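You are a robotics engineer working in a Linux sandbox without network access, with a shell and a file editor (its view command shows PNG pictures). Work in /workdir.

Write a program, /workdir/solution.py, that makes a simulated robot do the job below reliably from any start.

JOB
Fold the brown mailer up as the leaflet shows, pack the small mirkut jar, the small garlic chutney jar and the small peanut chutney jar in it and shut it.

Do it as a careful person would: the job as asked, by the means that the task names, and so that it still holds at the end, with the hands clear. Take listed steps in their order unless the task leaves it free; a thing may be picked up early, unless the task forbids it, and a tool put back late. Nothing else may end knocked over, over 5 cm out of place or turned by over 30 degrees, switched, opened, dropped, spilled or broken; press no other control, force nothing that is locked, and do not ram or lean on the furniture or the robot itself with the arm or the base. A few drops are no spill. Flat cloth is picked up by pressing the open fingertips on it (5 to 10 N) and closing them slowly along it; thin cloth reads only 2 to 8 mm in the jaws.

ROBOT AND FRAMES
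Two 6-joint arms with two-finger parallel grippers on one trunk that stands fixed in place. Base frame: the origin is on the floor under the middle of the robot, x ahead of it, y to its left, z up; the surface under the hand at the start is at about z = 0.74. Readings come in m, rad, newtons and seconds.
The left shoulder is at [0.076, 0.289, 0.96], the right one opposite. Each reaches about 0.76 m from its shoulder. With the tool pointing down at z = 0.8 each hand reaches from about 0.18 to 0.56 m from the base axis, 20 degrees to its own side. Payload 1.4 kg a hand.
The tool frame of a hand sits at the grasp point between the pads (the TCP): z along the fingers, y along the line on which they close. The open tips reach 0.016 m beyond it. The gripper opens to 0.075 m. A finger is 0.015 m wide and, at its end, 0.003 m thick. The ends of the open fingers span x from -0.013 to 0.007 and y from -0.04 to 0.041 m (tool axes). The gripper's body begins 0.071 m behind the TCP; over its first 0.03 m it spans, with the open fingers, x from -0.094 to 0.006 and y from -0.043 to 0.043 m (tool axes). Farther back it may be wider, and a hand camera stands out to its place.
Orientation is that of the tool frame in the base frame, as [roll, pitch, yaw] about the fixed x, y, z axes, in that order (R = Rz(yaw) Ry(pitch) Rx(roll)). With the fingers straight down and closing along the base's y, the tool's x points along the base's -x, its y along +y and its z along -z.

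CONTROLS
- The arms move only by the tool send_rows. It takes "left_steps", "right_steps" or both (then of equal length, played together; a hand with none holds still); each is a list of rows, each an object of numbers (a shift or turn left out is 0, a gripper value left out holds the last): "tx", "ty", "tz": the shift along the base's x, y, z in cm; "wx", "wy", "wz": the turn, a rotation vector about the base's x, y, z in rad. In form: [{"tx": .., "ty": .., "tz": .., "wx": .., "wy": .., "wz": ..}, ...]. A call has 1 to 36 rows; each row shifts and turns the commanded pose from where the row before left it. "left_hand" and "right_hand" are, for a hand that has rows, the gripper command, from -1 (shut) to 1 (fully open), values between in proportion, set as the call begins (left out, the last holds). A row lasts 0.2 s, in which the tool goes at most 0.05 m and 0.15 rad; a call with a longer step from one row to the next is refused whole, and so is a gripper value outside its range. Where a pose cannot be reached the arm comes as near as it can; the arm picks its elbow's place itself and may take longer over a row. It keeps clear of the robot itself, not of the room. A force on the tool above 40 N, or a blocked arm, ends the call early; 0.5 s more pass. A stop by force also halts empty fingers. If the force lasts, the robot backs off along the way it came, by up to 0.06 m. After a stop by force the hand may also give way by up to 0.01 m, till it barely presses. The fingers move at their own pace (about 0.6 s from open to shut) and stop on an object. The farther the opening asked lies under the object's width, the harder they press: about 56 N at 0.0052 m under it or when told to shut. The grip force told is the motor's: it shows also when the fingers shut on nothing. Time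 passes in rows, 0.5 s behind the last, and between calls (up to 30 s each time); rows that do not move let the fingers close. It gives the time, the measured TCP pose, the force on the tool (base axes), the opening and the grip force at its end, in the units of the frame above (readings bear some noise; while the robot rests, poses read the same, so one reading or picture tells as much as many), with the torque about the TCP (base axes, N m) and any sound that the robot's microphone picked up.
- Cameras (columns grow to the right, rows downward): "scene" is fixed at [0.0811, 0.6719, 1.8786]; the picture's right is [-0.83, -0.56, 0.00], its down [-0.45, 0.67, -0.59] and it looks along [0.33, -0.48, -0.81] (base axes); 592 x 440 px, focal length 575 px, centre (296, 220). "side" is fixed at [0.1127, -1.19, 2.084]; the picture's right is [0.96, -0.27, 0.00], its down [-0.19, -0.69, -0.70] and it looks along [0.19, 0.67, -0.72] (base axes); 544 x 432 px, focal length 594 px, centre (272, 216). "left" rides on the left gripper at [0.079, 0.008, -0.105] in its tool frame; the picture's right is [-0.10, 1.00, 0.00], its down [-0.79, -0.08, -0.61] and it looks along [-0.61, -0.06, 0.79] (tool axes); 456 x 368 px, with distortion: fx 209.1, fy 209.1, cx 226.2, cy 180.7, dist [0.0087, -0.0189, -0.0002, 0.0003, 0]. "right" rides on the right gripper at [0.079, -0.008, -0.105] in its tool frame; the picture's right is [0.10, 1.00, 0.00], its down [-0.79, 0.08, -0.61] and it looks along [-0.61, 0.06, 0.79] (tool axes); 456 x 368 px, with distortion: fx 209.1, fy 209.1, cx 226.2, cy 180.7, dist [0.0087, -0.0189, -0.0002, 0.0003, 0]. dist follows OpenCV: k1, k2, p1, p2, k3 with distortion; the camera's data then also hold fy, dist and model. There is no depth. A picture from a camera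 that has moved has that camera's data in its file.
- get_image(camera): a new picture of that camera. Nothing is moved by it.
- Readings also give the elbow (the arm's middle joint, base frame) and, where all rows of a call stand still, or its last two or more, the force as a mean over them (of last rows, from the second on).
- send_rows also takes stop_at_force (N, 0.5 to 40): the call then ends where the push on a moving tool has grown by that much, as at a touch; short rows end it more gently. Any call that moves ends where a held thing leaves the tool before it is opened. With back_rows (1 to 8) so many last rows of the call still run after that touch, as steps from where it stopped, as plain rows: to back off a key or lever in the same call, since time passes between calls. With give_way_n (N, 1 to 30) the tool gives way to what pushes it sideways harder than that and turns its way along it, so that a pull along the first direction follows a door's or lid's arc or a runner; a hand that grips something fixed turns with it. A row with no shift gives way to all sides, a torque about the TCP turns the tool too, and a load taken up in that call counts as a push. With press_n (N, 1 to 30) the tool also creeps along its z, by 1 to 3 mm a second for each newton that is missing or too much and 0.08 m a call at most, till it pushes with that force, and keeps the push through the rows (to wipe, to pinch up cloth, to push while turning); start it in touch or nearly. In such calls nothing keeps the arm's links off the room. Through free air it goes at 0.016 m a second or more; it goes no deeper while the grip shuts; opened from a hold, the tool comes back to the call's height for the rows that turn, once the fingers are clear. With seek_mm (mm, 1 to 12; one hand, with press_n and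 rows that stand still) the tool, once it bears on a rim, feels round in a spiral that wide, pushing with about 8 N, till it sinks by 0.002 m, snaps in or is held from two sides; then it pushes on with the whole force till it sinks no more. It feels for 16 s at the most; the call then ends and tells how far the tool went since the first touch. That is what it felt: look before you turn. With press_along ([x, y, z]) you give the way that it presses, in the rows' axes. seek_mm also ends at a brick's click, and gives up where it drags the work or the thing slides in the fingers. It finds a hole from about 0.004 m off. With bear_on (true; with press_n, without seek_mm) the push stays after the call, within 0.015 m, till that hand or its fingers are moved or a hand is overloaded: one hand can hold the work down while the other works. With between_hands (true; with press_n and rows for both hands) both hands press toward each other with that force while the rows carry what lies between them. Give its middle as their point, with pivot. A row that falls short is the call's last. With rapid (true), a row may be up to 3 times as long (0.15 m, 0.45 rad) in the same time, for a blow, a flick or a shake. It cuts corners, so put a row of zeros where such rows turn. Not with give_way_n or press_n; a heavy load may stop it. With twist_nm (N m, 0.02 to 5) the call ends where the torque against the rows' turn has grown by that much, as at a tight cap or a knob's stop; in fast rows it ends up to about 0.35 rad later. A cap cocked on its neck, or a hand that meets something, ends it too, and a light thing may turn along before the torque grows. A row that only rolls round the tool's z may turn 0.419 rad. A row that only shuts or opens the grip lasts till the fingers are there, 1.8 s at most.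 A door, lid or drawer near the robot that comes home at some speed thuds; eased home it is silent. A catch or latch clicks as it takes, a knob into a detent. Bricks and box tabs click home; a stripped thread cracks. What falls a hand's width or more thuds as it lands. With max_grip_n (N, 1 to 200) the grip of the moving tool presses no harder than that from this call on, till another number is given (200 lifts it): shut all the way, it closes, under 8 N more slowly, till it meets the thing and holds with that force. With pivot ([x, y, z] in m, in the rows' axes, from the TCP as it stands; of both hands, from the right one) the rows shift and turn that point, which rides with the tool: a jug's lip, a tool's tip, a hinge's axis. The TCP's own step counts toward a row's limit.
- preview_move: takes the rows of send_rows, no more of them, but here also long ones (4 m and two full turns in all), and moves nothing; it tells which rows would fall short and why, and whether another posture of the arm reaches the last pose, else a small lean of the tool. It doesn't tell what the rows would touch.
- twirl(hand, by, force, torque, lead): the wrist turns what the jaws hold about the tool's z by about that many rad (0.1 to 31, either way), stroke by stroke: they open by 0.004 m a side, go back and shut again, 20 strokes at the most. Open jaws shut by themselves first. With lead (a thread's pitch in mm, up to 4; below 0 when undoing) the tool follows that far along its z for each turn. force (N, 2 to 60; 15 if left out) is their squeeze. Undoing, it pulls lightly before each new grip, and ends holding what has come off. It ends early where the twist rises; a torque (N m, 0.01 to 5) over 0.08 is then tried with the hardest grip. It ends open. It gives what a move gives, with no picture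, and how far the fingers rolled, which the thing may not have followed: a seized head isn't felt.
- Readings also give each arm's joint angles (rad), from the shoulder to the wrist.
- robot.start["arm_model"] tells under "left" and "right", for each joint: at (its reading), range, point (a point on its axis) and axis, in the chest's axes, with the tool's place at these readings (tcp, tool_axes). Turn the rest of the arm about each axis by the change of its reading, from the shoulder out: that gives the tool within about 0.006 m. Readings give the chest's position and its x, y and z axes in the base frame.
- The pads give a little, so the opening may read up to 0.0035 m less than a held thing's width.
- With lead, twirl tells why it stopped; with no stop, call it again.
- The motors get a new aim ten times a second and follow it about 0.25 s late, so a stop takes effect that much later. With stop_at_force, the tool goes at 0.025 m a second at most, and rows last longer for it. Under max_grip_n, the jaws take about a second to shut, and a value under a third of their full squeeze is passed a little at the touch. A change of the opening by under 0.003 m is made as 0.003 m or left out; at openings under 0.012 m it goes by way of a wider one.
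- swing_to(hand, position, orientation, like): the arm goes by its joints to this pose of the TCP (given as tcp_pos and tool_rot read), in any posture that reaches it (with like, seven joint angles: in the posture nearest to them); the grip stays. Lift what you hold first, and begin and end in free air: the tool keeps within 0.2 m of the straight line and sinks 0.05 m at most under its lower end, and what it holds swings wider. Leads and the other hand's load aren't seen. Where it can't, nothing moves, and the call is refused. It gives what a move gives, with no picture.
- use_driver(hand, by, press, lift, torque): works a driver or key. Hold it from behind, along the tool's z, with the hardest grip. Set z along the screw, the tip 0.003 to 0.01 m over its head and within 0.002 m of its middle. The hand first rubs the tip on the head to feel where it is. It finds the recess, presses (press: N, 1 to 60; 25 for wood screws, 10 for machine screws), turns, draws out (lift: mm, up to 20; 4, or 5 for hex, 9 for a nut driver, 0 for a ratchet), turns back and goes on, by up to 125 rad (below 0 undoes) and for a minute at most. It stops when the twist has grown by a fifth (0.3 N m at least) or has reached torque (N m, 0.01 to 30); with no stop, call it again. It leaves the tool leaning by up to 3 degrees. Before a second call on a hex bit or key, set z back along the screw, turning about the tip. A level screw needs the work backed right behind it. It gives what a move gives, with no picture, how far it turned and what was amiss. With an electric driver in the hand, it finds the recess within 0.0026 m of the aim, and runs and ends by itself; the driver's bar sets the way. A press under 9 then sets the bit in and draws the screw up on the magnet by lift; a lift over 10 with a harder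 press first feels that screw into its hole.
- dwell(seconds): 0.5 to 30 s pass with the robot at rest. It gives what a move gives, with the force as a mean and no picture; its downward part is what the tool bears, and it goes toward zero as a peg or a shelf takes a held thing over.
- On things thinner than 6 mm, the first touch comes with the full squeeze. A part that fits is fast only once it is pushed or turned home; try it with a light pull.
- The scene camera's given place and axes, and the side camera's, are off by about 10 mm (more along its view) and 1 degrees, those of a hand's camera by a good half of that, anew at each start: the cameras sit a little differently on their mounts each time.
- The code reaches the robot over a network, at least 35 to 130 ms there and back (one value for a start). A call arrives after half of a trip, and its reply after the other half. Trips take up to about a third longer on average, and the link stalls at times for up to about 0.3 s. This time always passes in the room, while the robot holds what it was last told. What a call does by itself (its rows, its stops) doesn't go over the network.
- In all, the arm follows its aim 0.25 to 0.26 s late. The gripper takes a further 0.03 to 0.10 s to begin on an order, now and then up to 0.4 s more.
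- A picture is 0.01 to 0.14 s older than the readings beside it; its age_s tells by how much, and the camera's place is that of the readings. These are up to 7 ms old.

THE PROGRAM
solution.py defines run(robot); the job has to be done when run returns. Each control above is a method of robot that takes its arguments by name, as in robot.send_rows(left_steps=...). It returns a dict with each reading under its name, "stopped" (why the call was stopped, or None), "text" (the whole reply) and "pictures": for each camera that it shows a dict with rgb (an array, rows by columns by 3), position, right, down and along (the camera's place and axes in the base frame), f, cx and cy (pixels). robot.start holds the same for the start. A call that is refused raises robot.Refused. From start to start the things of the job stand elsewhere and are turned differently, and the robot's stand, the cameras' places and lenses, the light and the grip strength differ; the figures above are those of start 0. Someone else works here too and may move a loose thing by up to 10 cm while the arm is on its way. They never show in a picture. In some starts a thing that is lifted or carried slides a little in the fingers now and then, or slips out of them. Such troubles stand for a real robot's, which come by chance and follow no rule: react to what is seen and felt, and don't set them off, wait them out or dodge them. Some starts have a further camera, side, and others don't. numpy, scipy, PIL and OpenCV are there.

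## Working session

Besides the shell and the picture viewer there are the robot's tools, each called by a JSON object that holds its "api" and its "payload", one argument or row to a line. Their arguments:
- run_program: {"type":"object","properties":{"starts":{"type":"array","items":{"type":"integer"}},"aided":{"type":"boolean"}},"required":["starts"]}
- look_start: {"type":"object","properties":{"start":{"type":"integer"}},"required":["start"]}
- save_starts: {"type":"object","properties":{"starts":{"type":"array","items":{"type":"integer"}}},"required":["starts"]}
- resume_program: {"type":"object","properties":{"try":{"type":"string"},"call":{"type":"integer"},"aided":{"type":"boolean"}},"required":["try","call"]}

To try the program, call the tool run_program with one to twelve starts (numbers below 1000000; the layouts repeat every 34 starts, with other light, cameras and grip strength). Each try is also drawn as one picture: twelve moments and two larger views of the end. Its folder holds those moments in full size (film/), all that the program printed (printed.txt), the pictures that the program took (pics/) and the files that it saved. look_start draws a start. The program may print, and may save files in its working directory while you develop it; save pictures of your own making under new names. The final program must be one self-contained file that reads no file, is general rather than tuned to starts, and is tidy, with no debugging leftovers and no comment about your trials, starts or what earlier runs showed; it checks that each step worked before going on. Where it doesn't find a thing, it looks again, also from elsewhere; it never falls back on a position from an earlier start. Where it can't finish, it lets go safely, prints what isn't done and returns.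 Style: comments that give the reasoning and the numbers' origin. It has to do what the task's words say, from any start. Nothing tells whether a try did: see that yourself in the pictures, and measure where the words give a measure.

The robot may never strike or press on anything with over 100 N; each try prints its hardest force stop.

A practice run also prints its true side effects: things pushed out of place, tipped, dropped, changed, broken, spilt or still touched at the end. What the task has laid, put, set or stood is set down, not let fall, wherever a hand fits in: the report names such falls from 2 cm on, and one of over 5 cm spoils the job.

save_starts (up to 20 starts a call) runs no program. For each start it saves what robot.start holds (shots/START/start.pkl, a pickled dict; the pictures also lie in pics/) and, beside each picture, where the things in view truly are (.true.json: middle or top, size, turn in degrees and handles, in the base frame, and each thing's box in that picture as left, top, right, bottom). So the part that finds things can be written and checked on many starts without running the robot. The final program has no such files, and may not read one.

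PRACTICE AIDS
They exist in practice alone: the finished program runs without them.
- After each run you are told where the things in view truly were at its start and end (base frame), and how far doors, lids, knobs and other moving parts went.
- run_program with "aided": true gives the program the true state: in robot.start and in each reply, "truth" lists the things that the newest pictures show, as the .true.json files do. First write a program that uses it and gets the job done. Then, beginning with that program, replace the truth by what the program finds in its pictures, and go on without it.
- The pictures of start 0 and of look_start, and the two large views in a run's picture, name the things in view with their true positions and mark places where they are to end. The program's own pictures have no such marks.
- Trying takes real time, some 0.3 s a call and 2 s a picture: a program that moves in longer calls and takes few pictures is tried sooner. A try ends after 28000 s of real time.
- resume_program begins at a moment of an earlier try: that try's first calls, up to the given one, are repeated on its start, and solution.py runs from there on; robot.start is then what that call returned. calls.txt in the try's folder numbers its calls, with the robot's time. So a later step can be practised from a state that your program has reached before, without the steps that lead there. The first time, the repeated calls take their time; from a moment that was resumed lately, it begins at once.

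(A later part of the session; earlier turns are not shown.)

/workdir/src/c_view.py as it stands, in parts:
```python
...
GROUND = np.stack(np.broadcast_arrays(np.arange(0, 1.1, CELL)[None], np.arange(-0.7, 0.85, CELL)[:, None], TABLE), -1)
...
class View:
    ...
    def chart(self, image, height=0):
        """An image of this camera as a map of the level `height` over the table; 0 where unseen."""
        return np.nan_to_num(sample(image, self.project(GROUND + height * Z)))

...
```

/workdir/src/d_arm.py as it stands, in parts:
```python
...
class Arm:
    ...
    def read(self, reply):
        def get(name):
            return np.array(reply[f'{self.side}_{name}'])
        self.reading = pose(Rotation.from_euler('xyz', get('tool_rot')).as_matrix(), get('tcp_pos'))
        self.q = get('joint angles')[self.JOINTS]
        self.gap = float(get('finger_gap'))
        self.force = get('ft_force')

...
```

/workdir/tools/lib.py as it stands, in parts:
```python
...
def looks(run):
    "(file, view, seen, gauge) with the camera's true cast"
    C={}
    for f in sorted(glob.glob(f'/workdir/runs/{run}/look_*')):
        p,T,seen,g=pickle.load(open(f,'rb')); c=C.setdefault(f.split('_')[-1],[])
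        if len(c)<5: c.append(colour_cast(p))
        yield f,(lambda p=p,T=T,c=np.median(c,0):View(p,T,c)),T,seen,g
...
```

```bash
cd /workdir && cat src/e_setup.py
```

```text
# ---------------------------------------------------------------- calibration

def sign(arm):
    return 1 if arm.side == 'left' else -1


def parked(arm):
    """A high pose beside the work, clear of the other arm."""
    return hand((0.27, sign(arm) * 0.46, 0.97), heading=sign(arm) * 25)


def park(rig, *arms):
    rig.swing({arm: parked(arm) for arm in arms or rig.arms.values()}, hold=1, gaps=dict.fromkeys(arms, MAX_GAP))


def find_blank(rig):
    """The flat blank's pose, to within some centimetres."""
    def best(cameras):
        return max((search_blank(rig.look(camera)) for camera in cameras), key=lambda found: found[1])
    box, share = best([*rig.fixed, 'left'])
    for y in (0.3, 0.05, 0.5):
        if share > 0.55:
            break
        rig.swing({rig.left: hand((0.32, y, 0.97), 0, 12), rig.right: parked(rig.right)}, hold=2)
        box, share = max((box, share), best([*rig.fixed, 'left']), key=lambda found: found[1])
    if share < 0.4:
        raise Unfinished('the flat mailer is not to be seen')
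    return box


def viewpoints(arm, box):
    """Poses from which the hand's camera sees most of the blank, with every joint in
    a different place each time, so that their errors can be told apart."""
    s, shoulder = sign(arm), arm.pivots[0]
    middle = apply(box, mm(30, 0, 0))
    bearing = np.clip(arm.bearing(middle), -50, 50)  # farther round, the arm would meet the trunk
    far = np.clip(np.linalg.norm((middle - shoulder)[:2]), 0.33, 0.47)
    for swing, radius, height, heading, lean, spin in (
            (0, far - 0.06, 0.17, 0, 0, 0), (22, far, 0.10, -70, 15, 0), (12, far + 0.03, 0.09, -30, 35, 70),
            (-3, far + 0.05, 0.10, 0, 25, -60), (-14, far - 0.03, 0.12, 30, 15, 20), (5, far - 0.12, 0.11, -10, 10, 0)):
        point = np.r_[shoulder[:2] + radius * np.array(cs(bearing + s * swing)), TABLE + height]
        yield hand(point, bearing + s * heading, lean, s * spin)


def sight(rig, arm, box, T):
    """Add a sighting of the blank from the tool pose T to the arm's; returns the picture, or None."""
    try:
        rig.swing({arm: T}, hold=2, gaps={arm: MAX_GAP})
    except Blocked:
        return None
    view = rig.look(arm.side)
    seen, _ = search_blank(view, yaw_of(box) + np.arange(-12, 13, 3))
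    sighting = sight_blank(view, box, box @ inverse(seen) @ view.T)
    if sighting is None:
        return None
    view.T = sighting[0]
    arm.sightings.append((arm.reading, arm.q, *sighting))
    arm.calibrate()
    return view


def calibrate(rig, box):
    """Bring both arms into one frame by the flat blank, which lies near `box`.

    Returns the blank's pose in that frame and the hands' pictures, or None.
    """
    park(rig)
    views = []
    for arm in rig.arms.values():
        arm.sightings = []
        own = [view for T in viewpoints(arm, box) if arm.ease(T) > 0 and (view := sight(rig, arm, box, T))]
        park(rig, arm)
        if len(own) < 4:
            return None
        arm.mount = sight_fingers(own, arm.mount)
        views += own
    # The first arm looks once more. If the blank has been moved meanwhile, its sightings disagree.
    stayed = any(sight(rig, rig.left, box, T) for T in viewpoints(rig.left, box) if rig.left.ease(T) > 0)
    park(rig, rig.left)
    if not stayed or max(arm.calibrate() for arm in rig.arms.values()) > 0.0065:
        return None
    # What the errors of both feet have in common is an error of `box`.
    feet = np.array([apply(arm.foot(arm.errors), arm.pivots[0]) for arm in rig.arms.values()])
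    given = np.array([arm.pivots[0] for arm in rig.arms.values()])
    across = feet[0] - feet[1]
    shift = pose(p=(given - feet).mean(0) * [1, 1, 0]) @ about(feet.mean(0), exp(Z * np.arctan2(across[0], across[1])))
    for arm in rig.arms.values():
        arm.sightings = [(reading, q, shift @ seen, weight) for reading, q, seen, weight in arm.sightings]
        arm.calibrate()
    for view in views:
        view.T = shift @ view.T
    return shift @ box, views


# ---------------------------------------------------------------- making room

def paint(polygons):
    """The cells of the map that these polygons cover."""
    canvas = np.zeros(GROUND.shape[:2], 'u1')
    for polygon in polygons:
        cv2.fillPoly(canvas, [(16 * cells(polygon) + 0.5).astype('i')], 1, shift=4)
    return canvas > 0


def distances(free):
    """For each cell, how far it lies inside the free area (below 0: outside)."""
    inside, outside = (cv2.distanceTransform(m.astype('u1'), cv2.DIST_L2, 5) for m in (free, ~free))
    return (inside - outside) * np.float32(CELL)


def clearance(room, poses, points):
    return np.nan_to_num(sample(room, cells([apply(T, points) for T in poses])), nan=-1).min()


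def apart(A, B):
    """The distance between two poses on the table; a radian counts as 0.15 m, the reach of a flap."""
    step = offset(A, B)
    return np.linalg.norm(step[:2]) + 0.15 * abs(step[5])


def stations(way, step=0.03):
    """Poses along a way, `step` apart at most."""
    poses = [way[0]]
    for A, B in zip(way, way[1:]):
        n = int(apart(A, B) / step) + 1
        poses += [blend(A, B, (k + 1) / n) for k in range(n)]
    return poses


# Where both hands reach the folds, as x, y and yaw: the best place, and the least and the most
# that will do. Up to the ears the mailer may lie nearer; later the arms would meet the deck.
EARLY = (0.39, 0.12, 4), (0.335, 0.07, -2), (0.432, 0.145, 13)
LATE = (0.42, 0.12, 3), (0.403, 0.085, -4), (0.438, 0.148, 10)
# What the right hand sweeps low over the table beside the mailer, with 20 mm to spare for its drift.
WORK_AREA = np.array([mm(x, y, 0) for x, y in ((-220, 0), (-220, -315), (60, -315), (130, -270), (130, -175), (310, -175), (310, 0))])


class Table:
    """The free part of the table, as the hands' cameras have seen it."""

    def __init__(self, views, box, tray):
        green = np.max([view.chart(view.green()) for view in views], 0) > 0.6
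        green = cv2.morphologyEx(green.astype('u1'), cv2.MORPH_OPEN, np.ones((3, 3)))
        free = (green > 0) | paint(faces(box, {}) + [apply(tray, TRAY_RIM * 1.1)])
        self.free = cv2.morphologyEx(free.astype('u1'), cv2.MORPH_CLOSE, np.ones((7, 7))) > 0
        self.edge = GROUND[0, np.argmax(green.sum(0) > 20), 0]
        # The blank may hang over the front edge, as far as the robot's deck. The table
        # next to the robot is bare, also where no picture shows it.
        x, y = GROUND[..., 0], GROUND[..., 1]
        self.room = distances(self.free | (x > 0.14) & (x < max(0.4, self.edge + 0.05)) & (y > -0.3))

    def work_place(self, window):
        """The window's best place, as near as the table's edge and, for the flat blank, the leaflet allow."""
        x, y, yaw = window[0]
        x = max(x, self.edge + 0.085)
        while window is EARLY and x > 0.345 and clearance(self.room, [on_table(x, y, yaw)], EDGE_POINTS) < 0.008:
            x -= 0.005
        return on_table(x, y, yaw)

    def blank_way(self, box, goal, tray=None):
        """The way for the flat blank, straight or by one detour, that keeps clearest."""
        room = self.room if tray is None else np.minimum(self.room, distances(~paint([apply(tray, TRAY_RIM)])))
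        ways = [[box, goal]] + [[box, on_table(*blend(box, goal, t)[:2, 3] + [dx, 0], yaw_of(blend(box, goal, u))), goal]
                                for t in (0, 0.5, 1) for u in (0, 0.5, 1) for dx in (0, -0.025, 0.025)]
        return max(ways, key=lambda way: min(clearance(room, stations(way), EDGE_POINTS[::3]), 0.008)
                   - 0.02 * sum(map(apart, way, way[1:])) - 0.001 * len(way))

    def tray_place(self, tray, way, foot):
        """The nearest place for the tray where it is out of the way of the blank and the hands,
        and its jars are in easy reach of the arm whose foot is given."""
        blank = [paint(faces(T, {})) for T in stations(way)]
        table, before = distances(self.free), distances(~blank[0])
        after = np.minimum(distances(~np.any(blank, 0)) - 0.015, distances(~paint([apply(way[-1], WORK_AREA)])))
        rim = np.linspace(TRAY_RIM, np.roll(TRAY_RIM, 1, 0), 4).reshape(-1, 3)
        ends = np.array([mm(82, 0, 0), mm(-82, 0, 0)])
        least = min(0.005, clearance(np.minimum(table, before), [tray], rim))
        steps = np.arange(-0.24, 0.241, 0.015)
        moves = np.stack(np.meshgrid(steps, steps, np.arange(-90, 91, 10)), -1).reshape(-1, 3)
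        moves = moves[np.argsort(np.hypot(*moves.T[:2]) + 0.002 * np.abs(moves[:, 2]))]
        for slack in (0, 0.012, 0.025, 0.05):  # on a crowded table, give up the margins bit by bit
            for dx, dy, dyaw in moves:
                T = on_table(tray[0, 3] + dx, tray[1, 3] + dy, yaw_of(tray) + dyaw)
                jars = apply(T, ends)
                # A jar has to go into the box at a lean under 28 degrees, with which an arm reaches 0.55 m.
                if (jars[:, 0].min() > min(0.32, apply(tray, ends)[:, 0].min() - 1e-3) - slack
                        and np.linalg.norm((jars - foot)[:, :2], axis=1).max() < 0.54 + slack / 4
                        and clearance(after, [T], rim) > -slack and clearance(table, [T], rim) >= least - slack / 2
                        and clearance(np.minimum(table, before), stations([tray, T]), rim) > least - 0.005 - slack / 2):
                    return T
        raise Unfinished('there is no room to fold the mailer')


# ---------------------------------------------------------------- sliding things

class Handle:
    """How a thing is taken to slide it: tool poses in its frame, the best first, the
    opening on the way there, the opening that holds it, and the push down on it (N)."""

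    def __init__(self, grips, open_gap, gap, press):
        self.grips, self.open_gap, self.gap, self.press = grips, open_gap, gap, press

    def choose(self, arms, way, allowed):
        """The arm and the allowed grip that serve best for the whole way, or None."""
        best, choice = 0.03, None
        for rank, grip in enumerate(self.grips):
            for arm in arms if allowed(grip) else ():
                worst = 0.35 - 0.15 * rank / len(self.grips)  # more room in the joints than that is no gain
                for T in [raised(way[0], 70), raised(way[-1], 70), *stations(way, 0.12)]:
                    if worst > best:
                        worst = min(worst, arm.ease(T @ grip))
                if worst > best:
                    best, choice = worst, (arm, grip)
        return choice


# Fingertips slip on card as easily as card does on the table, so their corners go into
# the two slots beside one crease, 5.5 mm wide and 36 to 84 mm apart, and spread there.
SLOTS = Handle([hand(mm(0, s * 91.7 - np.sign(heading), 0.6), heading, lean, at=mm(7.3, 0, 16))
                for lean in (30, 22, 38) for s in (1, -1) for heading in (90, -90)], 0.058, MAX_GAP, 6)
# The tray is pinched by its rim, best at a long side, where the friction's lever is short.
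RIM = Handle([on_table(0, 0, yaw) @ pose(p=-TABLE * Z) @ hand(mm(x, y, 5), heading, lean, side=side, at=mm(7.3, 0, 16))
              for x, y, yaws in ((0, 58.5, (0, 180)), (41, 58.5, (0, 180)), (-41, 58.5, (0, 180)), (0, 133.5, (90, -90)))
              for side in (0, 12, -12) for lean in (10, 25, 40) for yaw in yaws for heading in (0, 180)], 0.026, 0, 1)


def drag(rig, arm, handle, path):
    rig.move({arm: raised(path[0], 16)}, speed=0.08)
    rig.settle(arm, within=0.001)
    rig.move({arm: path[0]}, speed=0.04)
    arm.load = np.r_[arm.load[:2], -handle.press]
    rig.move({arm: path[0]}, speed=0.04, hold=1)
    note('down', arm)
    rig.grip({arm: handle.gap}, max_grip_n=45, hold=4)
    note('held', arm)
    if arm.gap < 0.001:
        raise Blocked('the fingers have shut on nothing')
    for T in path[1:]:
        rig.move({arm: T}, speed=0.07)
        arm.load = np.r_[np.clip(arm.effort[:2], -7, 7), -handle.press]
        note('drag', arm)
    # The wrist is soft about the fingers' axis: turn on by what it has given.
    rig.move({arm: nudged(path[-1], np.r_[np.zeros(5), offset(path[-1], arm.tool)[5]])}, speed=0.05, hold=1)
    end, arm.load = arm.tool, np.zeros(3)
    rig.move({arm: end}, speed=0.05)
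    rig.move({arm: [end, raised(end, 70)]}, speed=0.1, hold=1, gaps={arm: handle.open_gap})


def note(tag, *arms):
    pass
```

```bash
cd /workdir && cat src/g_job.py; cat tools/lib.py
```

```text
# ---------------------------------------------------------------- the job

class Job(Steps):
    """The steps in their order, each checked and tried again if it fell short."""

    def __init__(self, rig):
        super().__init__(rig)
        self.table = self.tray = self.tray_home = self.views = None
        self.window = EARLY

    def calibrate(self):
        for _ in range(3):
            result = calibrate(self.rig, find_blank(self.rig) if self.box is None else self.box)
            if result:
                self.box, views = result
                return views
            self.box = None
        raise Unfinished('the arms could not be calibrated on the flat mailer')

    def survey(self):
        """Pictures of the table's right part."""
        views = []
        for point, heading, lean in (((0.27, -0.27, 0.98), 0, 0), ((0.42, -0.42, 0.95), 50, 10), ((0.45, -0.12, 0.95), -60, 15)):
            self.rig.swing({self.rig.right: hand(point, heading, lean)}, hold=2)
            views.append(self.rig.look('right'))
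        return views

    def overlook(self, point):
        """A picture by the right hand with this point of the table in the middle of its free view."""
        arm = self.rig.right
        # That middle lies 16 degrees from the fingers' direction; from 0.36 m the whole tray is in sight.
        poses = [hand(point, arm.bearing(point), lean, at=mm(-20, 0, 241)) for lean in (5, 15, 25, 35, 45)]
        self.rig.swing({arm: max(poses, key=lambda T: min(arm.ease(T), 0.15))}, hold=2, gaps={arm: MAX_GAP})
        return self.rig.look(arm.side)

    def locate_tray(self, guesses):
        tray = fit_tray([self.overlook(blend(guesses[0], guesses[-1], 0.7)[:3, 3])], guesses)
        if tray is not None and apart(tray, guesses[-1]) > 0.04:
            tray = fit_tray([self.overlook(tray[:3, 3])], [tray])
        tray = fit_tray(self.survey(), guesses) if tray is None else tray
        if tray is None:
            raise Unfinished('the tray is not to be seen')
        self.tray = tray
        return tray

    def fit_outline(self, views, guesses):
        return fit_mailer(views, guesses, self.angles)

    def locate_outline(self, guesses):
        self.box = guesses[-1]
        self.box = self.fit_outline(self.look_from_home(), guesses)
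        return self.box

    def slide(self, arms, handle, plan, place, fit, locate, within, clear=lambda T: True):
        """Slide the thing at `place` along plan(place) until it is `within` that way's end.

        fit(views, guesses) places it in pictures and locate(guesses) looks for it afresh;
        clear(T) tells whether a hand at T has room.
        """
        rig, failed = self.rig, []

        def allowed(grip):
            return not any(grip is other for other in failed) and all(clear(T @ grip) for T in stations(way))
        for _ in range(6):
            way = plan(place)
            if apart(place, way[-1]) < within:
                return
            # If no grip lasts the whole way, go a part of it.
            while not (choice := handle.choose(arms, way, allowed)):
                if apart(way[0], way[-1]) < 0.02:
                    return
                way = way[:2] if len(way) > 2 else [place, blend(*way, 0.6)]
            arm, grip = choice
            guesses = [place]
            try:
                rig.swing({other: parked(other) for other in rig.arms.values()} | {arm: raised(place @ grip, 130)},
                          gaps={arm: handle.open_gap})
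                rig.move({arm: raised(place @ grip, 60)}, speed=0.12)
                rig.settle(arm)
                seen = fit([rig.look(arm.side)], guesses)
                if seen is not None and not handle.gap:  # along a pinched wall, so near a view tells little
                    along = np.cross(Z, (place @ grip)[:3, 1])
                    seen[:3, 3] -= unit(along) * (unit(along) @ offset(seen, place)[:3])
                if seen is not None and apart(seen, place) < 0.025:  # else it has been moved meanwhile
                    guesses = stations([seen, *way[1:]])
                    drag(rig, arm, handle, [T @ grip for T in guesses])
                rig.move({arm: raised(arm.aim, 70)})
            except Blocked:
                failed.append(grip)
                self.back_off()
            place = locate(guesses)

    def slide_tray(self, goal):
        def clear(T):  # of the folded mailer, by 25 mm
            corners = apply(inverse(self.box) @ T, HAND_CORNERS)
            return self.angles['back'] < 30 or (np.abs(corners) > mm(85, 125, 95)).any(1).all()
        self.slide([self.rig.right], RIM, lambda tray: [tray, goal], self.tray, fit_tray, self.locate_tray, 0.02, clear)

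    def slide_blank(self):
        goal = self.table.work_place(EARLY)
        self.slide(self.rig.arms.values(), SLOTS, lambda box: self.table.blank_way(box, goal, self.tray), self.box,
                   self.fit_outline, self.locate_outline, 0.016)

    def slide_box(self):
        """Take the mailer by its front wall and bring it back to the work place."""
        goal, front = self.table.work_place(self.window), fold(self.angles)['front']
        wall = Handle([front @ pose(turn(Y, -90), mm(-98.5, y, 1.5)) @ hand((0, 0, 0), spin=spin, side=side)
                       for side in (0, 15, -15, 30, -30) for y in (-30, 30) for spin in (90, -90)], 0.036, 0, 0)
        self.slide(self.rig.arms.values(), wall, lambda box: [box, goal], self.box, self.fit_outline, self.locate_outline, 0.015)

    def make_room(self):
        """Slide the tray out of the way and the blank to where both hands reach it."""
        views, right = self.calibrate(), self.rig.right
        more = self.survey()
        self.tray = self.tray_home = find_tray(more)
        if self.tray is None:
            raise Unfinished('the tray with the jars is not to be seen')
        self.table = Table(views + more, self.box, self.tray)
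        way = self.table.blank_way(self.box, self.table.work_place(EARLY))
        self.slide_tray(self.table.tray_place(self.tray, way, right.pivots[0]))
        begin = self.box
        self.slide_blank()
        if apart(begin, self.box) > 0.04:  # the arms' errors differ from place to place
            self.calibrate()

    def back_off(self):
        """Take the push off the hands, let go and lift them."""
        rig = self.rig
        for arm in rig.arms.values():
            arm.load = np.zeros(3)
            # Fingers that have come in from the side go out that way, and so does the hand under a flap.
            out = arm.tool @ pose(p=-0.07 * ramp(arm.tool[2, 2], -0.62, -0.45) * Z)
            for path, gap in (([arm.tool], arm.gap), ([], arm.gap + 0.02),
                              ([out, raised(out, np.clip(1000 * (TABLE + 0.17 - out[2, 3]), 0, 150))], arm.gap + 0.02)):
                try:
                    rig.move({arm: path}, speed=0.1, hold=1, gaps={arm: gap})
                except (Blocked, rig.robot.Refused):
                    pass

    def look_from_home(self):
        try:
            self.go_home()
        except Blocked:
            self.back_off()
            self.go_home()
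        return [self.rig.look(side) for side in self.rig.arms]

    def locate(self):
        """Look at the mailer with both hands; again from a better place if it has moved far."""
        expected, self.expected = self.expected, {}
        for _ in range(3):
            before, self.views = self.box, self.look_from_home()
            outline = fit_mailer(self.views, [before], self.angles | expected)
            self.box, angles = fit_folds(self.views, [before, outline][:1 + (apart(before, outline) > 0.04)], self.angles, expected)
            if apart(before, self.box) < 0.045:
                break
        self.angles = angles
        for side in self.rig.arms:  # a side wall that stands by itself is locked, with the ears in it
            if angles[side + ' outer'] > 78 and angles[side + ' rim'] + angles[side + ' inner'] > 155:
                angles |= {f'{side} {part}': 90 for part in ('outer', 'rim', 'inner', 'front ear', 'back ear')}

    def recentre(self):
        """Bring the mailer back if it has strayed from where the hands reach it."""
        place, (_, least, most) = np.r_[self.box[:2, 3], yaw_of(self.box)], self.window
        if ((place < least) | (place > most)).any():
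            G.tag = 'recentre'
            self.slide_box() if self.angles['front'] > 30 else self.slide_blank()
            self.locate()

    def attempt(self, step, *args):
        """Do a step and look at what has come of it."""
        try:
            self.recentre()
            G.tag = step.__name__
            step(*args)
        except Blocked as reason:
            print('BLOCKED', reason)
            self.back_off()
        self.locate()

    def bend(self, panel, wanted, least, step, *args):
        """Do a step until a crease stays at the wanted angle; after two goes the least one will do."""
        for angle in (wanted, wanted, least, least):
            if self.angles[panel] < angle:
                self.attempt(step, *args)
        if self.angles[panel] < least:
            raise Unfinished(f'the {panel} does not stay folded')

    def fold_ears(self, worker, holder):
        self.bend(worker.side + ' back ear', 72, 65, self.fold_back_ear, worker, holder)
        self.bend(worker.side + ' front ear', 72, 65, self.fold_front_ear, worker, holder)

    def fold_up(self):
        pairs = (self.rig.right, self.rig.left), (self.rig.left, self.rig.right)
        self.locate()
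        self.bend('front', 35, 35, self.raise_front)
        self.bend('front', 84, 78, self.set_front)
        self.bend('back', 85, 79, self.raise_back)
        for pair in pairs:
            self.fold_ears(*pair)
        self.window = LATE
        for worker, holder in pairs:
            wall = worker.side + ' outer'
            for _ in range(5):
                self.bend(wall, 32, 32, self.lift_side, worker, holder)
                if worker is self.rig.right:  # the first side wall has to pass over ears that lean
                    self.attempt(self.square_up)
                self.attempt(self.fold_side, worker, holder)
                if self.angles[wall] == 90:
                    break
            else:
                raise Unfinished(f'the {worker.side} side wall does not lock')

    def find_jar(self, name):
        """Middle of a jar's lid: from over the tray or, failing that, from all round."""
        top = search_jar([self.overlook(self.tray[:3, 3])], name)
        top = search_jar(self.survey(), name) if top is None else top
        if top is None:
            raise Unfinished(f'the {name} jar is not to be seen')
        return top

    def packed(self, name, y):
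        top = fit_jar(self.views, name, apply(self.box, mm(2, y, 47)))
        return top is not None and (np.abs(apply(inverse(self.box), top)[:2]) < (0.04, 0.07)).all()

    def pack(self):
        for name, y in zip(JARS, (48, 0, -48)):
            for _ in range(4):
                self.attempt(self.pack_jar, name, y)
                if self.packed(name, y):
                    break
            else:
                raise Unfinished(f'the {name} jar is not in the mailer')

    def close_up(self):
        pairs = (self.rig.right, self.rig.left), (self.rig.left, self.rig.right)
        self.bend('tuck', 62, 55, self.fold_tuck)
        for worker, holder in pairs:
            self.bend(worker.side + ' wing', 88, 84, self.fold_wing, worker, holder)
        self.bend('lid', 83, 83, self.shut)

    def put_tray_back(self):
        if self.tray is not None and apart(self.locate_tray([self.tray]), self.tray_home) > 0.025:
            self.slide_tray(self.tray_home)
            if apart(self.tray, self.tray_home) > 0.045:
                raise Unfinished('it could not be slid')

    def do_in_turn(self, stages):
        """Do the stages until one fails; then let go and tell what is left undone."""
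        for number, stage in enumerate(stages.values()):
            try:
                stage()
            except (Unfinished, self.rig.robot.Refused) as reason:
                print(f'Not done: {", ".join(list(stages)[number:])} ({reason}).')
                self.back_off()
                return

    def do(self):
        self.do_in_turn({'making room': self.make_room, 'folding the mailer': self.fold_up,
                         'packing the jars': self.pack, 'shutting the lid': self.close_up})
        self.do_in_turn({'putting the tray back': self.put_tray_back})
        self.do_in_turn({'taking the hands clear': lambda: park(self.rig)})


def run(robot):
    Job(Rig(robot)).do()


import glob,pickle,json,sys
exec(''.join(open(f).read() for f in sorted(glob.glob('/workdir/src/*.py'))))
np.set_printoptions(precision=3,suppress=True,linewidth=200)
_VI=View.__init__
View.__init__=lambda s,p,T,cast=None:_VI(s,p,T,colour_cast(p) if cast is None else cast)
def looks(run):
    "(file, view, seen, gauge) with the camera's true cast"
    C={}
    for f in sorted(glob.glob(f'/workdir/runs/{run}/look_*')):
        p,T,seen,g=pickle.load(open(f,'rb')); c=C.setdefault(f.split('_')[-1],[])
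        if len(c)<5: c.append(colour_cast(p))
        yield f,(lambda p=p,T=T,c=np.median(c,0):View(p,T,c)),T,seen,g
def shot(n):
    s=pickle.load(open(f'/workdir/shots/{n}/start.pkl','rb')); T={}
    for f in glob.glob(f'/workdir/shots/{n}/pics/*.true.json')+glob.glob(f'/workdir/shots/{n}/*.true.json'):
        j=json.load(open(f)); j=j if isinstance(j,list) else j.get('things',j)
        for t in j: T[t['name']]=t
    return s,T
```

```bash
cd /workdir && cat > /tmp/a.py <<'E'
exec(open('/workdir/tools/lib.py').read())
for run in ('076_start57','076_start63','076_start47','076_start51','076_start55','076_start48'):
    e=[]
    for f,v,T,seen,g in list(looks(run))[:18]:
        if 'left' in f or 'right' in f:
            view=v(); green=view.chart(view.green())>0.6
            e.append(green)
    green=cv2.morphologyEx(np.max(e,0).astype('u1'), cv2.MORPH_OPEN, np.ones((3, 3)))
    print(run, GROUND[0, np.argmax(green.sum(0) > 20), 0])
E
python3 /tmp/a.py; grep -h -m3 "LOC\|raise_front" runs/076_start{57,63,47,51}/printed.txt | cut -c1-200; ls runs/076_start63/film | head -20
```

```text
076_start57 0.27
076_start63 0.265
076_start47 0.155
076_start51 0.305
076_start55 0.17500000000000002
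076_start48 0.22
LOC [227] : (398,122,5) 
== raise_front call 261
LOC [266] raise_front: (399,120,7) F0 B-0 t0
LOC [238] : (400,123,5) 
== raise_front call 261
LOC [278] raise_front: (402,121,6) F0 B-0 t0
LOC [306] : (362,120,4) 
== raise_front call 388
LOC [347] raise_front: (389,120,5) ERR[ 3.2 -1.1  0.5] F48 B19 t12
LOC [221] : (420,121,5) 
== raise_front call 218
LOC [264] raise_front: (446,119,4) ERR[5.4 0.1 0. ] F47>54 B20 t20
00_0s.png
01_24s.png
02_52s.png
03_77s.png
04_100s.png
05_124s.png
06_147s.png
07_184s.png
08_234s.png
09_296s.png
10_371s.png
11_453s.png
```

View /workdir/runs/079_start57/film.png

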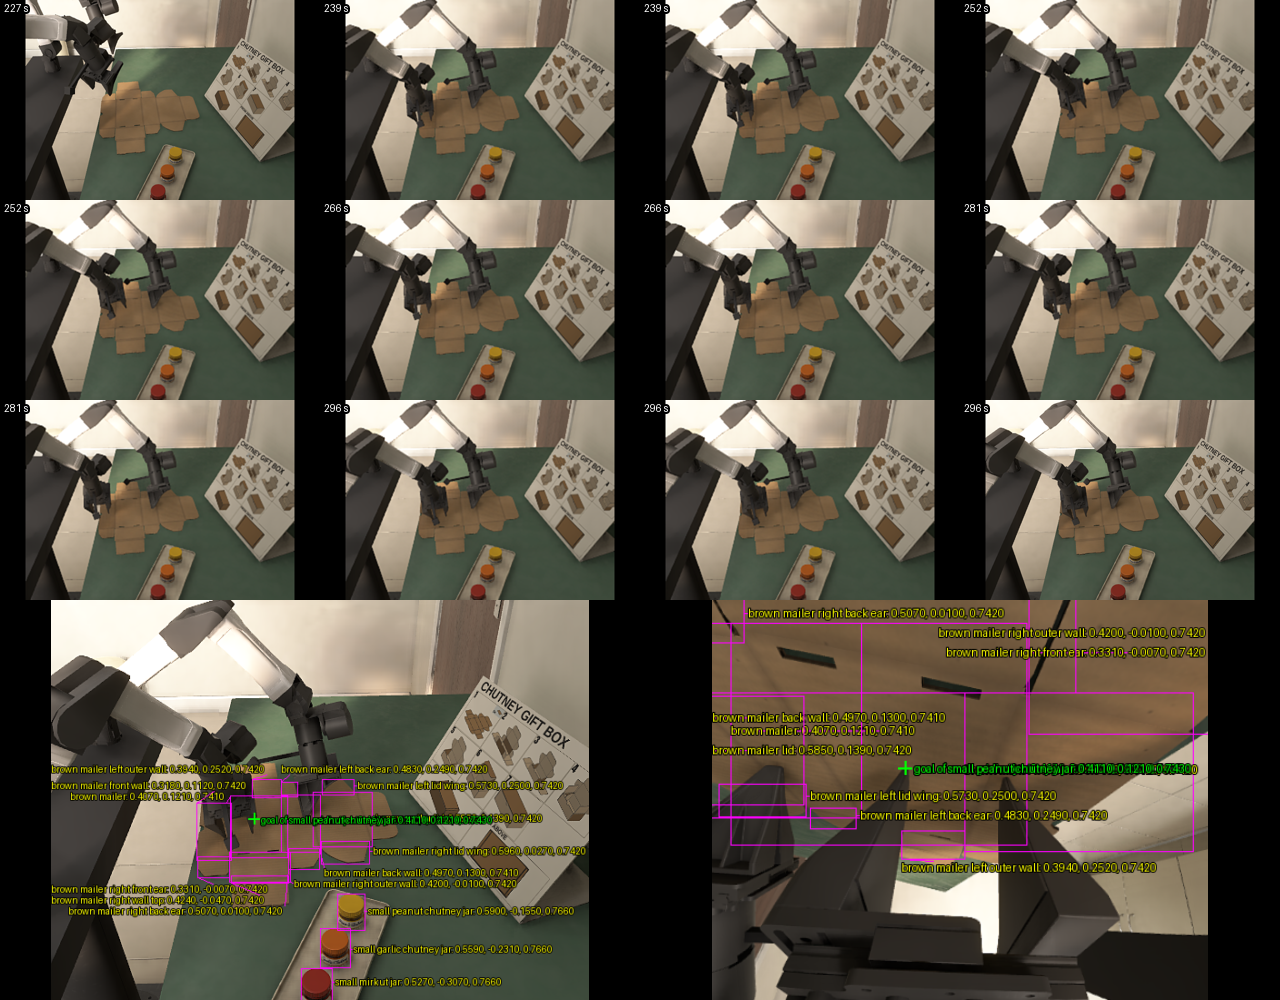

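```bash
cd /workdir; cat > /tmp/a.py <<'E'
exec(open('/workdir/tools/lib.py').read())
for run in ('076_start57','076_start63','076_start47','076_start51','076_start55','076_start48'):
    e=[]
    for f,v,T,seen,g in list(looks(run))[:20]:
        if 'left' in f or 'right' in f:
            view=v(); green=cv2.morphologyEx((view.chart(view.green())>0.6).astype('u1'), cv2.MORPH_OPEN, np.ones((3, 3)))
            e.append((round(view.T[0,3]*1e3),round(1e3*GROUND[0, np.argmax(green.sum(0) > 20), 0])))
    print(run, e)
E
python3 /tmp/a.py; sed -n 1,110p src/c_view.py
```

```text
076_start57 [(261, 295), (317, 305), (425, 335), (366, 470), (428, 315), (316, 310), (246, 295), (278, 285), (536, 325), (367, 295), (376, 310), (147, 275), (264, 300), (319, 305), (197, 270), (362, 275), (395, 280), (498, 285)]
076_start63 [(223, 285), (353, 300), (498, 300), (410, 580), (467, 305), (321, 390), (290, 300), (284, 290), (537, 305), (372, 315), (384, 285), (158, 265), (269, 300), (347, 290), (195, 270), (362, 280), (392, 280), (433, 350)]
076_start47 [(172, 155), (250, 190), (372, 250), (299, 465), (362, 195), (240, 240), (181, 190), (280, 195), (534, 220), (367, 315), (376, 205), (147, 195), (265, 195), (248, 195), (196, 190), (359, 195), (392, 205), (274, 310)]
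076_start51 [(189, 305), (377, 320), (533, 360), (439, 565), (489, 360), (333, 360), (318, 345), (303, 330), (546, 350), (389, 375), (408, 355), (189, 340), (280, 345), (378, 355), (185, 335), (359, 345), (380, 350), (528, 615)]
076_start55 [(194, 185), (324, 195), (550, 190), (404, 430), (433, 230), (223, 280), (291, 185), (314, 190), (549, 205), (399, 405), (422, 185), (209, 265), (288, 180), (325, 185), (191, 185), (364, 175), (386, 215), (277, 200)]
076_start48 [(182, 230), (286, 250), (424, 255), (342, 465), (399, 230), (264, 335), (220, 245), (279, 230), (535, 265), (365, 305), (376, 265), (148, 225), (265, 245), (289, 245), (203, 230), (368, 220), (394, 245), (360, 240)]
# ---------------------------------------------------------------- pictures

CELL = 0.005  # maps of the table have x along their rows
GROUND = np.stack(np.broadcast_arrays(np.arange(0, 1.1, CELL)[None], np.arange(-0.7, 0.85, CELL)[:, None], TABLE), -1)


def cells(points):
    return (np.asarray(points)[..., :2] - GROUND[0, 0, :2]) / CELL


def sample(image, uv):
    """Bilinear samples of an image; NaN outside it."""
    grid = uv.reshape(-1, uv.shape[-2], 2).astype('f')
    values = cv2.remap(image, grid[..., 0], grid[..., 1], cv2.INTER_LINEAR,
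                       borderMode=cv2.BORDER_CONSTANT, borderValue=(np.nan,) * 3)
    return values.reshape(uv.shape[:-1] + image.shape[2:])


def given_pose(picture):
    axes = np.column_stack([picture['right'], picture['down'], picture['along']])
    return pose(Rotation.from_matrix(axes).as_matrix(), picture['position'])


def peak(response, positions, width):
    """Strength and sub-sample position of each row's highest peak."""
    top = response.max(1)
    near = np.abs(np.arange(response.shape[1]) - response.argmax(1)[:, None]) < width
    weight = np.maximum(response - 0.5 * top[:, None], 0) * near
    return top, (weight * positions).sum(1) / (weight.sum(1) + 1e-9)


# Hues are log(red / green) and log(blue / green), which a change of light hardly alters.
TABLE_HUE, CARD_HUE, GREY_HUE = (-0.19, -0.17), (0.19, -0.30), (0, 0)


def hues_of(rgb):
    """The hues of a picture's well-exposed pixels, and their green."""
    pixels = np.log(rgb[::3, ::3].reshape(-1, 3) + 3)
    pixels = pixels[(pixels.min(1) > np.log(35)) & (pixels.max(1) < np.log(240))]
    return pixels[:, ::2] - pixels[:, 1:2], np.exp(pixels[:, 1])


def colour_cast(picture):
    """A camera's cast shifts all hues alike: it is the shift that puts most pixels on the known hues."""
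    hues, step = hues_of(cv2.GaussianBlur(picture['rgb'].astype('f'), (0, 0), 0.6))[0], 0.01
    counts = cv2.GaussianBlur(np.histogram2d(*hues.T, bins=[np.arange(-0.605, 0.61, step)] * 2)[0], (0, 0), 1.5)
    casts = np.arange(-18, 19)
    votes = sum(weight * np.sqrt(counts[np.ix_(casts + 60 + round(r / step), casts + 60 + round(b / step))])
                for (r, b), weight in ((TABLE_HUE, 1), (CARD_HUE, 1), (GREY_HUE, 0.3)))
    return casts[list(np.unravel_index(votes.argmax(), votes.shape))] * step


def balanced(rgb, cast):
    """The picture without the cast, at the brightness that gives the table a green of 100."""
    hues, greens = hues_of(rgb)
    table = np.linalg.norm(hues - cast - TABLE_HUE, axis=1) < 0.05
    level = np.percentile(greens[table], 65) if table.sum() > 100 else 100
    return rgb * (100 / level / np.exp([cast[0], 0, cast[1]])).astype('f')


class View:
    """A picture, freed of cast and distortion, with the best known pose of its camera."""

    def __init__(self, picture, T, cast):
        self.T = T
        self.K = np.array([[picture['f'], 0, picture['cx']], [0, picture.get('fy', picture['f']), picture['cy']], [0, 0, 1]])
        rgb = cv2.GaussianBlur(picture['rgb'].astype('f'), (0, 0), 0.6)
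        if 'dist' in picture:
            maps = cv2.initUndistortRectifyMap(self.K, np.array(picture['dist'], float), None, self.K,
                                               rgb.shape[1::-1], cv2.CV_32FC1)
            rgb = cv2.remap(rgb, *maps, cv2.INTER_LINEAR, borderMode=cv2.BORDER_REPLICATE)
        self.rgb = balanced(rgb, cast)
        red, green, _ = cv2.split(self.rgb)
        # Red less green over brightness hardly depends on the light: about +0.07 on the
        # card, -0.065 on the table, +0.02 on the tray and 0 on the robot.
        self.warmth = (red - green) / (self.rgb.sum(-1) + 15)

    def card(self):
        """1 on card, below 0 on what is clearly something else, 0 on the dark robot, which may hide either."""
        # Floor, wall, leaflet and tray. The blur between card and table has their colour, but is thinner.
        pale = (np.abs(cv2.blur(self.warmth, (3, 3)) - 0.015) < 0.03) & (self.rgb.max(-1) > 85)
        pale = cv2.morphologyEx(pale.astype('u1'), cv2.MORPH_OPEN, np.ones((5, 5))) > 0
        red, green, blue = cv2.split(np.log(cv2.blur(self.rgb, (3, 3)) + 3))
        yellow = 2 * green - red - blue  # 0.1 or more on card, about 0 on wood and the floor
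        brown = ramp(self.warmth, 0.02, 0.055) * (1.5 * ramp(yellow, -0.02, 0.06) - 0.5)
        return np.where(pale, -0.8, brown - self.green()).astype('f')

    def robot(self):
        """The dark, colourless hands, and 3 px round them."""
        low, high = cv2.blur(self.rgb, (3, 3)).min(-1), cv2.blur(self.rgb, (3, 3)).max(-1)
        dark = ((high < 70) & (high - low < 0.16 * high + 2)).astype('u1')
        return cv2.dilate(cv2.morphologyEx(dark, cv2.MORPH_OPEN, np.ones((5, 5))), np.ones((9, 9))) > 0

    def green(self):
        return ramp(self.warmth, -0.014, -0.049).astype('f')

    def tray(self):
        """1 on the pale tray, -1 on the table, 0 on the dark fingers and the jars, which may hide either."""
        pale = ramp(self.rgb.min(-1), 70, 95) * ramp(self.warmth, 0.06, 0.04)
        return (pale * (1 - self.green()) - self.green() * ramp(self.rgb.max(-1), 40, 55)).astype('f')

    def lid(self, colour):
        """1 where a pixel has the hue of this jar's lid, 0 elsewhere."""
        red, green, blue = cv2.split(np.log(self.rgb + 3))
        # Glare moves a hue straight toward grey. Wood, the strongest other hue, lies 0.55 from grey.
        direction = np.degrees(np.arctan2(green - blue, red - green))
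        return (ramp(np.abs(direction - colour), 13, 8) * ramp(np.hypot(green - blue, red - green), 0.6, 0.8)).astype('f')

    def project(self, points, T=None):
        v = apply(inverse(self.T if T is None else T), points) @ self.K.T
```

```bash
cd /workdir && ls tools /tmp/*.py | tr '\n' ' '; grep -l tray_place tools/* /tmp/*.py; sed -n 140,330p src/f_fold.py
```

```text
/tmp/a.py /tmp/col.py /tmp/col2.py /tmp/col3.py /tmp/d.py /tmp/dk.py /tmp/e.py /tmp/exp.py /tmp/foot.py /tmp/fr.py /tmp/grid.py /tmp/j.py /tmp/lay.py /tmp/o.py /tmp/p.py /tmp/sv.py /tmp/t.py /tmp/t1.py /tmp/t2.py /tmp/t3.py /tmp/t4.py /tmp/v.py  tools: calfit.py calfit2.py dbg.py dev.py dry.py dryall.py ds.py ed.py evalfit.py fingerfit.py kin.py lg.py lib.py mk.sh model.py off.py pnp.py sheet.py tmpl.py touch.py window.py /tmp/t3.py
        rig.move({left: down[::-1] + [hook(118, -85, 72), hook(100, -80, 80), hook(80, -75, 80), hook(80, -75, 80, 170)]})
        rig.move({left: self.at((-10, 190, 200), -50, 50, 50)})
        self.let_go(right, hold)
        self.note('back')

    def fold_back_ear(self, worker, holder):
        rig, s = self.rig, sign(worker)
        name = worker.side + ' back ear'
        self.expected = {name: 82, 'back': 78}

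        def ear(angle, heading, lean, spin, clear, force=0, out=38, up=20):
            panel = self.box @ fold({'back': 84, name: angle})[name]
            T = hand(apply(panel, mm(56.5 + up, s * (95 + out), -clear)), yaw_of(self.box) - s * heading, lean, -s * spin)
            return worker.pushing(T, force * panel[:3, 2])
        hold = self.hold_inside(holder)
        begin = min(0, self.angles.get(name, 0))
        beside = ear(begin, 80, 48, -88, 18, out=68, up=35)
        rig.swing({holder: self.hover(hold), worker: self.shifted(beside, -45, s * 40, 80)}, gaps={holder: 0, worker: 0})
        self.hold_down(holder, hold, (0, s * 2, -20))
        rig.move({worker: [self.shifted(beside, -10, s * 20, 35), beside]}, speed=0.12)
        rig.settle(worker)
        rig.move({worker: ear(begin, 80, 47, -82, 22, out=33, up=24)}, speed=0.05)
        self.note('ready')
        rig.move({worker: [ear(*a, up=24) for a in ((20, 80, 47, -82, 8, 2, 34), (45, 76, 49, -84, 7, 2, 37),
                                                    (65, 60, 50, -85, 6, 2, 37))]}, speed=0.1, hold=3)
        self.note('hooked')
        rig.move({worker: [ear(45, 70, 49, -84, 10, out=42), self.at((15, s * 175, 30), -s * 70, 48, s * 84),
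                           self.at((5, s * 175, 30), -s * 72, 44, -s * 10), ear(30, 75, 44, 12, 20, out=44)]})
        self.note('again')
        rig.move({worker: [ear(*a) for a in ((45, 68, 44, 18, 5, 2), (85, 58, 44, 28, 4, 2), (115, 59, 44, 26, 4, 2),
                                             (142, 60, 44, 25, 3, 2))]}, speed=0.1, hold=25)
        self.note('ear held')
        rig.move({worker: [ear(100, 58, 44, 28, 10), ear(70, 58, 44, 28, 25), self.at((10, s * 170, 110), -s * 58, 35, -s * 20)]})
        self.let_go(holder, hold)

    def fold_front_ear(self, worker, holder):
        rig, s = self.rig, sign(worker)
        name = worker.side + ' front ear'
        self.expected = {name: 82, 'front': 87}

        def ear(angle, twist=0, front=self.angles['front']):
            grasp = pose(np.column_stack([-s * Y, np.cross(X, -s * Y), X]) @ turn(Z, s * twist), mm(-106.5, s * 126, 1.5))
            return self.box @ fold({'front': front, name: angle})[name] @ grasp
        hold, begin = self.hold_flap(holder), self.angles.get(name, 0)
        first = ear(begin + 5, 25 - begin)
        rig.swing({holder: self.hover(hold), worker: raised(first, 70)}, gaps={holder: 0, worker: 0.045})
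        self.hold_down(holder, hold, (0, s * 4, -16))
        rig.move({worker: [raised(first, 40), first]}, speed=0.07)
        rig.move({worker: ear(30)}, gaps={worker: 0}, max_grip_n=15, speed=0.03, hold=3)
        rig.move({worker: [ear(a) for a in range(40, 146, 15)]}, speed=0.1, hold=25)
        rig.move({worker: [ear(a) for a in (130, 115, 100)] + [ear(84, 0, 95), ear(82, 0, 88)]}, speed=0.1)
        rig.grip({worker: 0.025})
        rig.move({worker: raised(ear(82, 0, 88), 60)}, speed=0.12)
        self.note('front ear')
        self.let_go(holder, hold)

    def square_up(self):
        rig, left, right, hook = self.rig, self.rig.left, self.rig.right, self.hook
        self.expected = {'back': 87}
        aside, hold = self.at((-10, 190, 200), -50, 50, 50), self.at((-56.5, -35, 44), 0, 0, 90, 18)
        rig.swing({right: raised(hold, 75), left: aside}, gaps={right: 0.04, left: 0})
        rig.settle(right)
        rig.move({right: hold, left: hook(60, -72, 80, 170)}, speed=0.1)
        rig.grip({right: 0}, max_grip_n=35, hold=4)
        rig.move({right: self.push(right, hold, (0, 0, -6))}, speed=0.08)
        rig.move({left: [hook(60, -72, 80), hook(85, -76, 80), hook(102, -80, 80)]}, hold=3)
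        self.note('nudged', left, right)
        rig.move({left: [hook(80, -75, 80), hook(80, -75, 80, 170), aside]})
        rig.move({right: right.tool}, speed=0.08)
        rig.grip({right: 0.03})
        rig.move({right: raised(hold, 75)})

    def lift_side(self, worker, holder):
        rig, s, hold = self.rig, sign(worker), self.hold_bottom(holder)
        self.expected = {worker.side + ' outer': 48, worker.side + ' rim': 8, worker.side + ' inner': 10}
        pad = (0, s * 26, 16)

        def outer(y, z, side, lean):
            return self.at((0, s * y, z), 0, lean, 0, -s * side, pad)

        def arc(angle, along, across, side=10, lean=3, radius=139):
            c, sine = cs(angle)
            return self.push(worker, outer(98.2 + radius * c, radius * sine + 2, side, lean),
                             (0, -s * (along * c + across * sine), across * c - along * sine), pad)
        rig.swing({holder: self.hover(hold), worker: outer(247, 85, 10, 3)}, gaps={holder: 0, worker: 0.052})
        self.hold_down(holder, hold, (0, s * 5, -23))
        rig.move({worker: outer(247, 14, 10, 3)}, speed=0.12)
        rig.move({worker: [outer(246, 2, 10, 3), arc(0, 0, -4)]}, speed=0.04)
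        rig.move({worker: [arc(0, 10, -5), arc(0, 10, -1), arc(5, 10, 1), arc(14, 10, 1.5, 14)]}, speed=0.06)
        self.note('a14', worker)
        rig.move({worker: [arc(*a) for a in ((25, 8, 1.5, 20, 6), (37, 5, 1.5, 25, 10, 136), (50, 2, 1.5, 30, 15, 128),
                                             (70, 0, 1.5, 28, 22, 122), (90, 0, 2, 25, 24, 120))] + [outer(76, 114, 28, 24)]},
                 speed=0.1, hold=3)
        self.note('swept', worker)
        rig.move({worker: [outer(110, 125, 25, 24), outer(150, 160, 15, 24)]})
        self.let_go(holder, hold)

    def fold_side(self, worker, holder):
        rig, s, hold = self.rig, sign(worker), self.hold_bottom(holder)
        self.expected = {f'{worker.side} {part}': 50 for part in ('outer', 'rim', 'inner')}  # if it springs back
        rig.swing({holder: self.hover(hold), worker: self.at((0, s * 225, 160), 0, 25, 0, -s * 10)}, gaps={holder: 0, worker: 0.062})
        self.hold_down(holder, hold, (0, s * 3, -21))
        self.roll_side(worker)
        if worker.lag[2] > -0.03 and self.lock_side(worker, holder, hold):
            self.expected = dict.fromkeys(self.expected, 90)
        rig.grip({worker: 0.03}, hold=1)
        rig.move({worker: [self.at((5, s * 95, 75), 0, 40), self.at((-50, s * 125, 130), 0, 25)]})
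        self.let_go(holder, hold)

    def roll_side(self, worker):
        rig, s, name = self.rig, sign(worker), worker.side + ' '
        begin, curl = self.angles[name + 'outer'], self.angles[name + 'rim'] + self.angles[name + 'inner']

        def inner(y, z, inward=0, down=0, side=0, lean=42, x=30, gap=62):
            pad = (0, -s * gap / 2, 16)
            return self.push(worker, self.at((x, s * y, z), 0, lean, 0, -s * side, pad), (0, -s * inward, -down), pad)

        def outer(angle, inward, side, clear=1.5):
            pad, (c, sine) = (0, s * 31, 16), cs(angle)
            T = self.at((20, s * (98.2 + 54 * c + clear * sine), 1.5 + 54 * sine - clear * c), 0, 36, 0, -s * side, pad)
            return self.push(worker, T, (0, -s * inward, 0), pad)
        if curl < 35:
            path = [inner(*step) for step in ((225, 150, 0, 0, 5, 24, 0), (225, 92, 0, 0, 5, 24, 0), (190, 92, 0, 0, 0, 30, 5),
                                              (120, 108, 1, 0, 8, 36, 20), (75, 108, 3, 1, 8), (54, 90, 3, 3, 5), (52, 72, 2, 4))]
        elif curl < 88:  # it has sprung back half rolled: push on the inner wall wherever that is
            spots = [apply(fold(self.angles | {name + 'outer': angle})[name + 'inner'], mm(0, s * 212, -clear))
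                     for angle, clear in ((begin, 25), (begin, 0), ((begin + 90) / 2, 0), (90, 0))]
            path = [inner(1000 * s * y, 1000 * z, force, force, 8, 36, 20) for (_, y, z), force in zip(spots, (0, 1, 2, 3))]
            path.append(inner(52, 70, 2, 4))
        else:  # the inner wall would curl up outside the ears: the outer finger raises the wall first
            path = [raised(outer(begin, 0, 42, 22), 40), outer(begin, 0, 42, 22), outer(begin + 15, 2, 42), outer(90, 4, 40), outer(90, 4, 15)]
        rig.move({worker: path + [inner(50, 58, 2, 3)]}, speed=0.1)
        self.note('astride', worker)
        rig.move({worker: [inner(53, 50, 1, 3, gap=50), inner(55, 38, 1, 2, gap=50)]}, speed=0.05, gaps={worker: 0.05}, max_grip_n=50, hold=1)
        self.note('down', worker)
        rig.move({worker: [inner(67, 34, 1, 1, gap=34), inner(71, 26, 0, 1, gap=34)]}, speed=0.05, gaps={worker: 0.034})
        self.note('34', worker)

    def lock_side(self, worker, holder, hold):
        rig, s, clicks = self.rig, sign(worker), self.rig.clicks

        def astride(z, up=0, y=95):
            return self.push(worker, self.at((32, s * y, z), 0, 44), (0, 0, up))

        def palm(force):
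            return self.push(worker, self.at((32, s * 95, 19), 0, 44), (0, 0, -force), (0, 0, -64))
        for force in (20, 22, 24, 24):
            if rig.clicks >= clicks + 2:
                break
            try:
                if not worker.gap < 0.0145:
                    rig.move({worker: astride(22, y=89)}, speed=0.06, gaps={worker: 0.024})
                    rig.settle(worker, most=4, within=0.003)
                    self.note('low', worker)
                    worker.load = np.zeros(3)
                    rig.move({worker: [astride(24, 1, 93), astride(32, 5)]}, speed=0.03, gaps={worker: 0}, max_grip_n=10, hold=2)
                    self.note('drawn', worker)
                rig.grip({worker: 0}, max_grip_n=55, hold=5)
                self.note('squeezed', worker)
                if worker.gap < 0.0065:  # three layers of card read 8 to 9 mm
                    break
                if worker.gap > 0.011:
                    rig.grip({worker: 0.024})
                    continue
                rig.grip({worker: 0}, max_grip_n=16, hold=3)
                rig.move({worker: [palm(8), palm(force)]}, speed=0.07, hold=1)
                self.note(f'press {force}', worker)
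                if rig.clicks < clicks + 2:
                    rig.grip({worker: 0}, max_grip_n=45, hold=4)
                    self.note('squeezed', worker)
                rig.grip({worker: 0.014}, hold=4)
                self.note('loose', worker)
            except Blocked:  # a stop on force has taken the push off both hands
                rig.move({holder: self.push(holder, hold, (0, s * 3, -17))}, speed=0.08)
            rig.move({worker: palm(0)}, speed=0.1)
        return rig.clicks > clicks

    def pack_jar(self, name, y):
        rig, arm, lean = self.rig, self.rig.right, 27 if y > 0 else 22
        top = self.find_jar(name)
        for _ in range(4):  # look again from close by until the jar has stayed where it was
            grasp = hand(top - mm(0, 0, 26), arm.bearing(top), lean)
            rig.swing({arm: raised(grasp, 110)}, gaps={arm: 0.07})
            rig.move({arm: raised(grasp, 48)}, speed=0.1)
            rig.settle(arm)
            seen = fit_jar([rig.look(arm.side)], name, top)
            if seen is not None and np.linalg.norm(seen - top) < 0.02:
                break
            rig.move({arm: raised(grasp, 110)})
            top = self.find_jar(name)
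        else:
```

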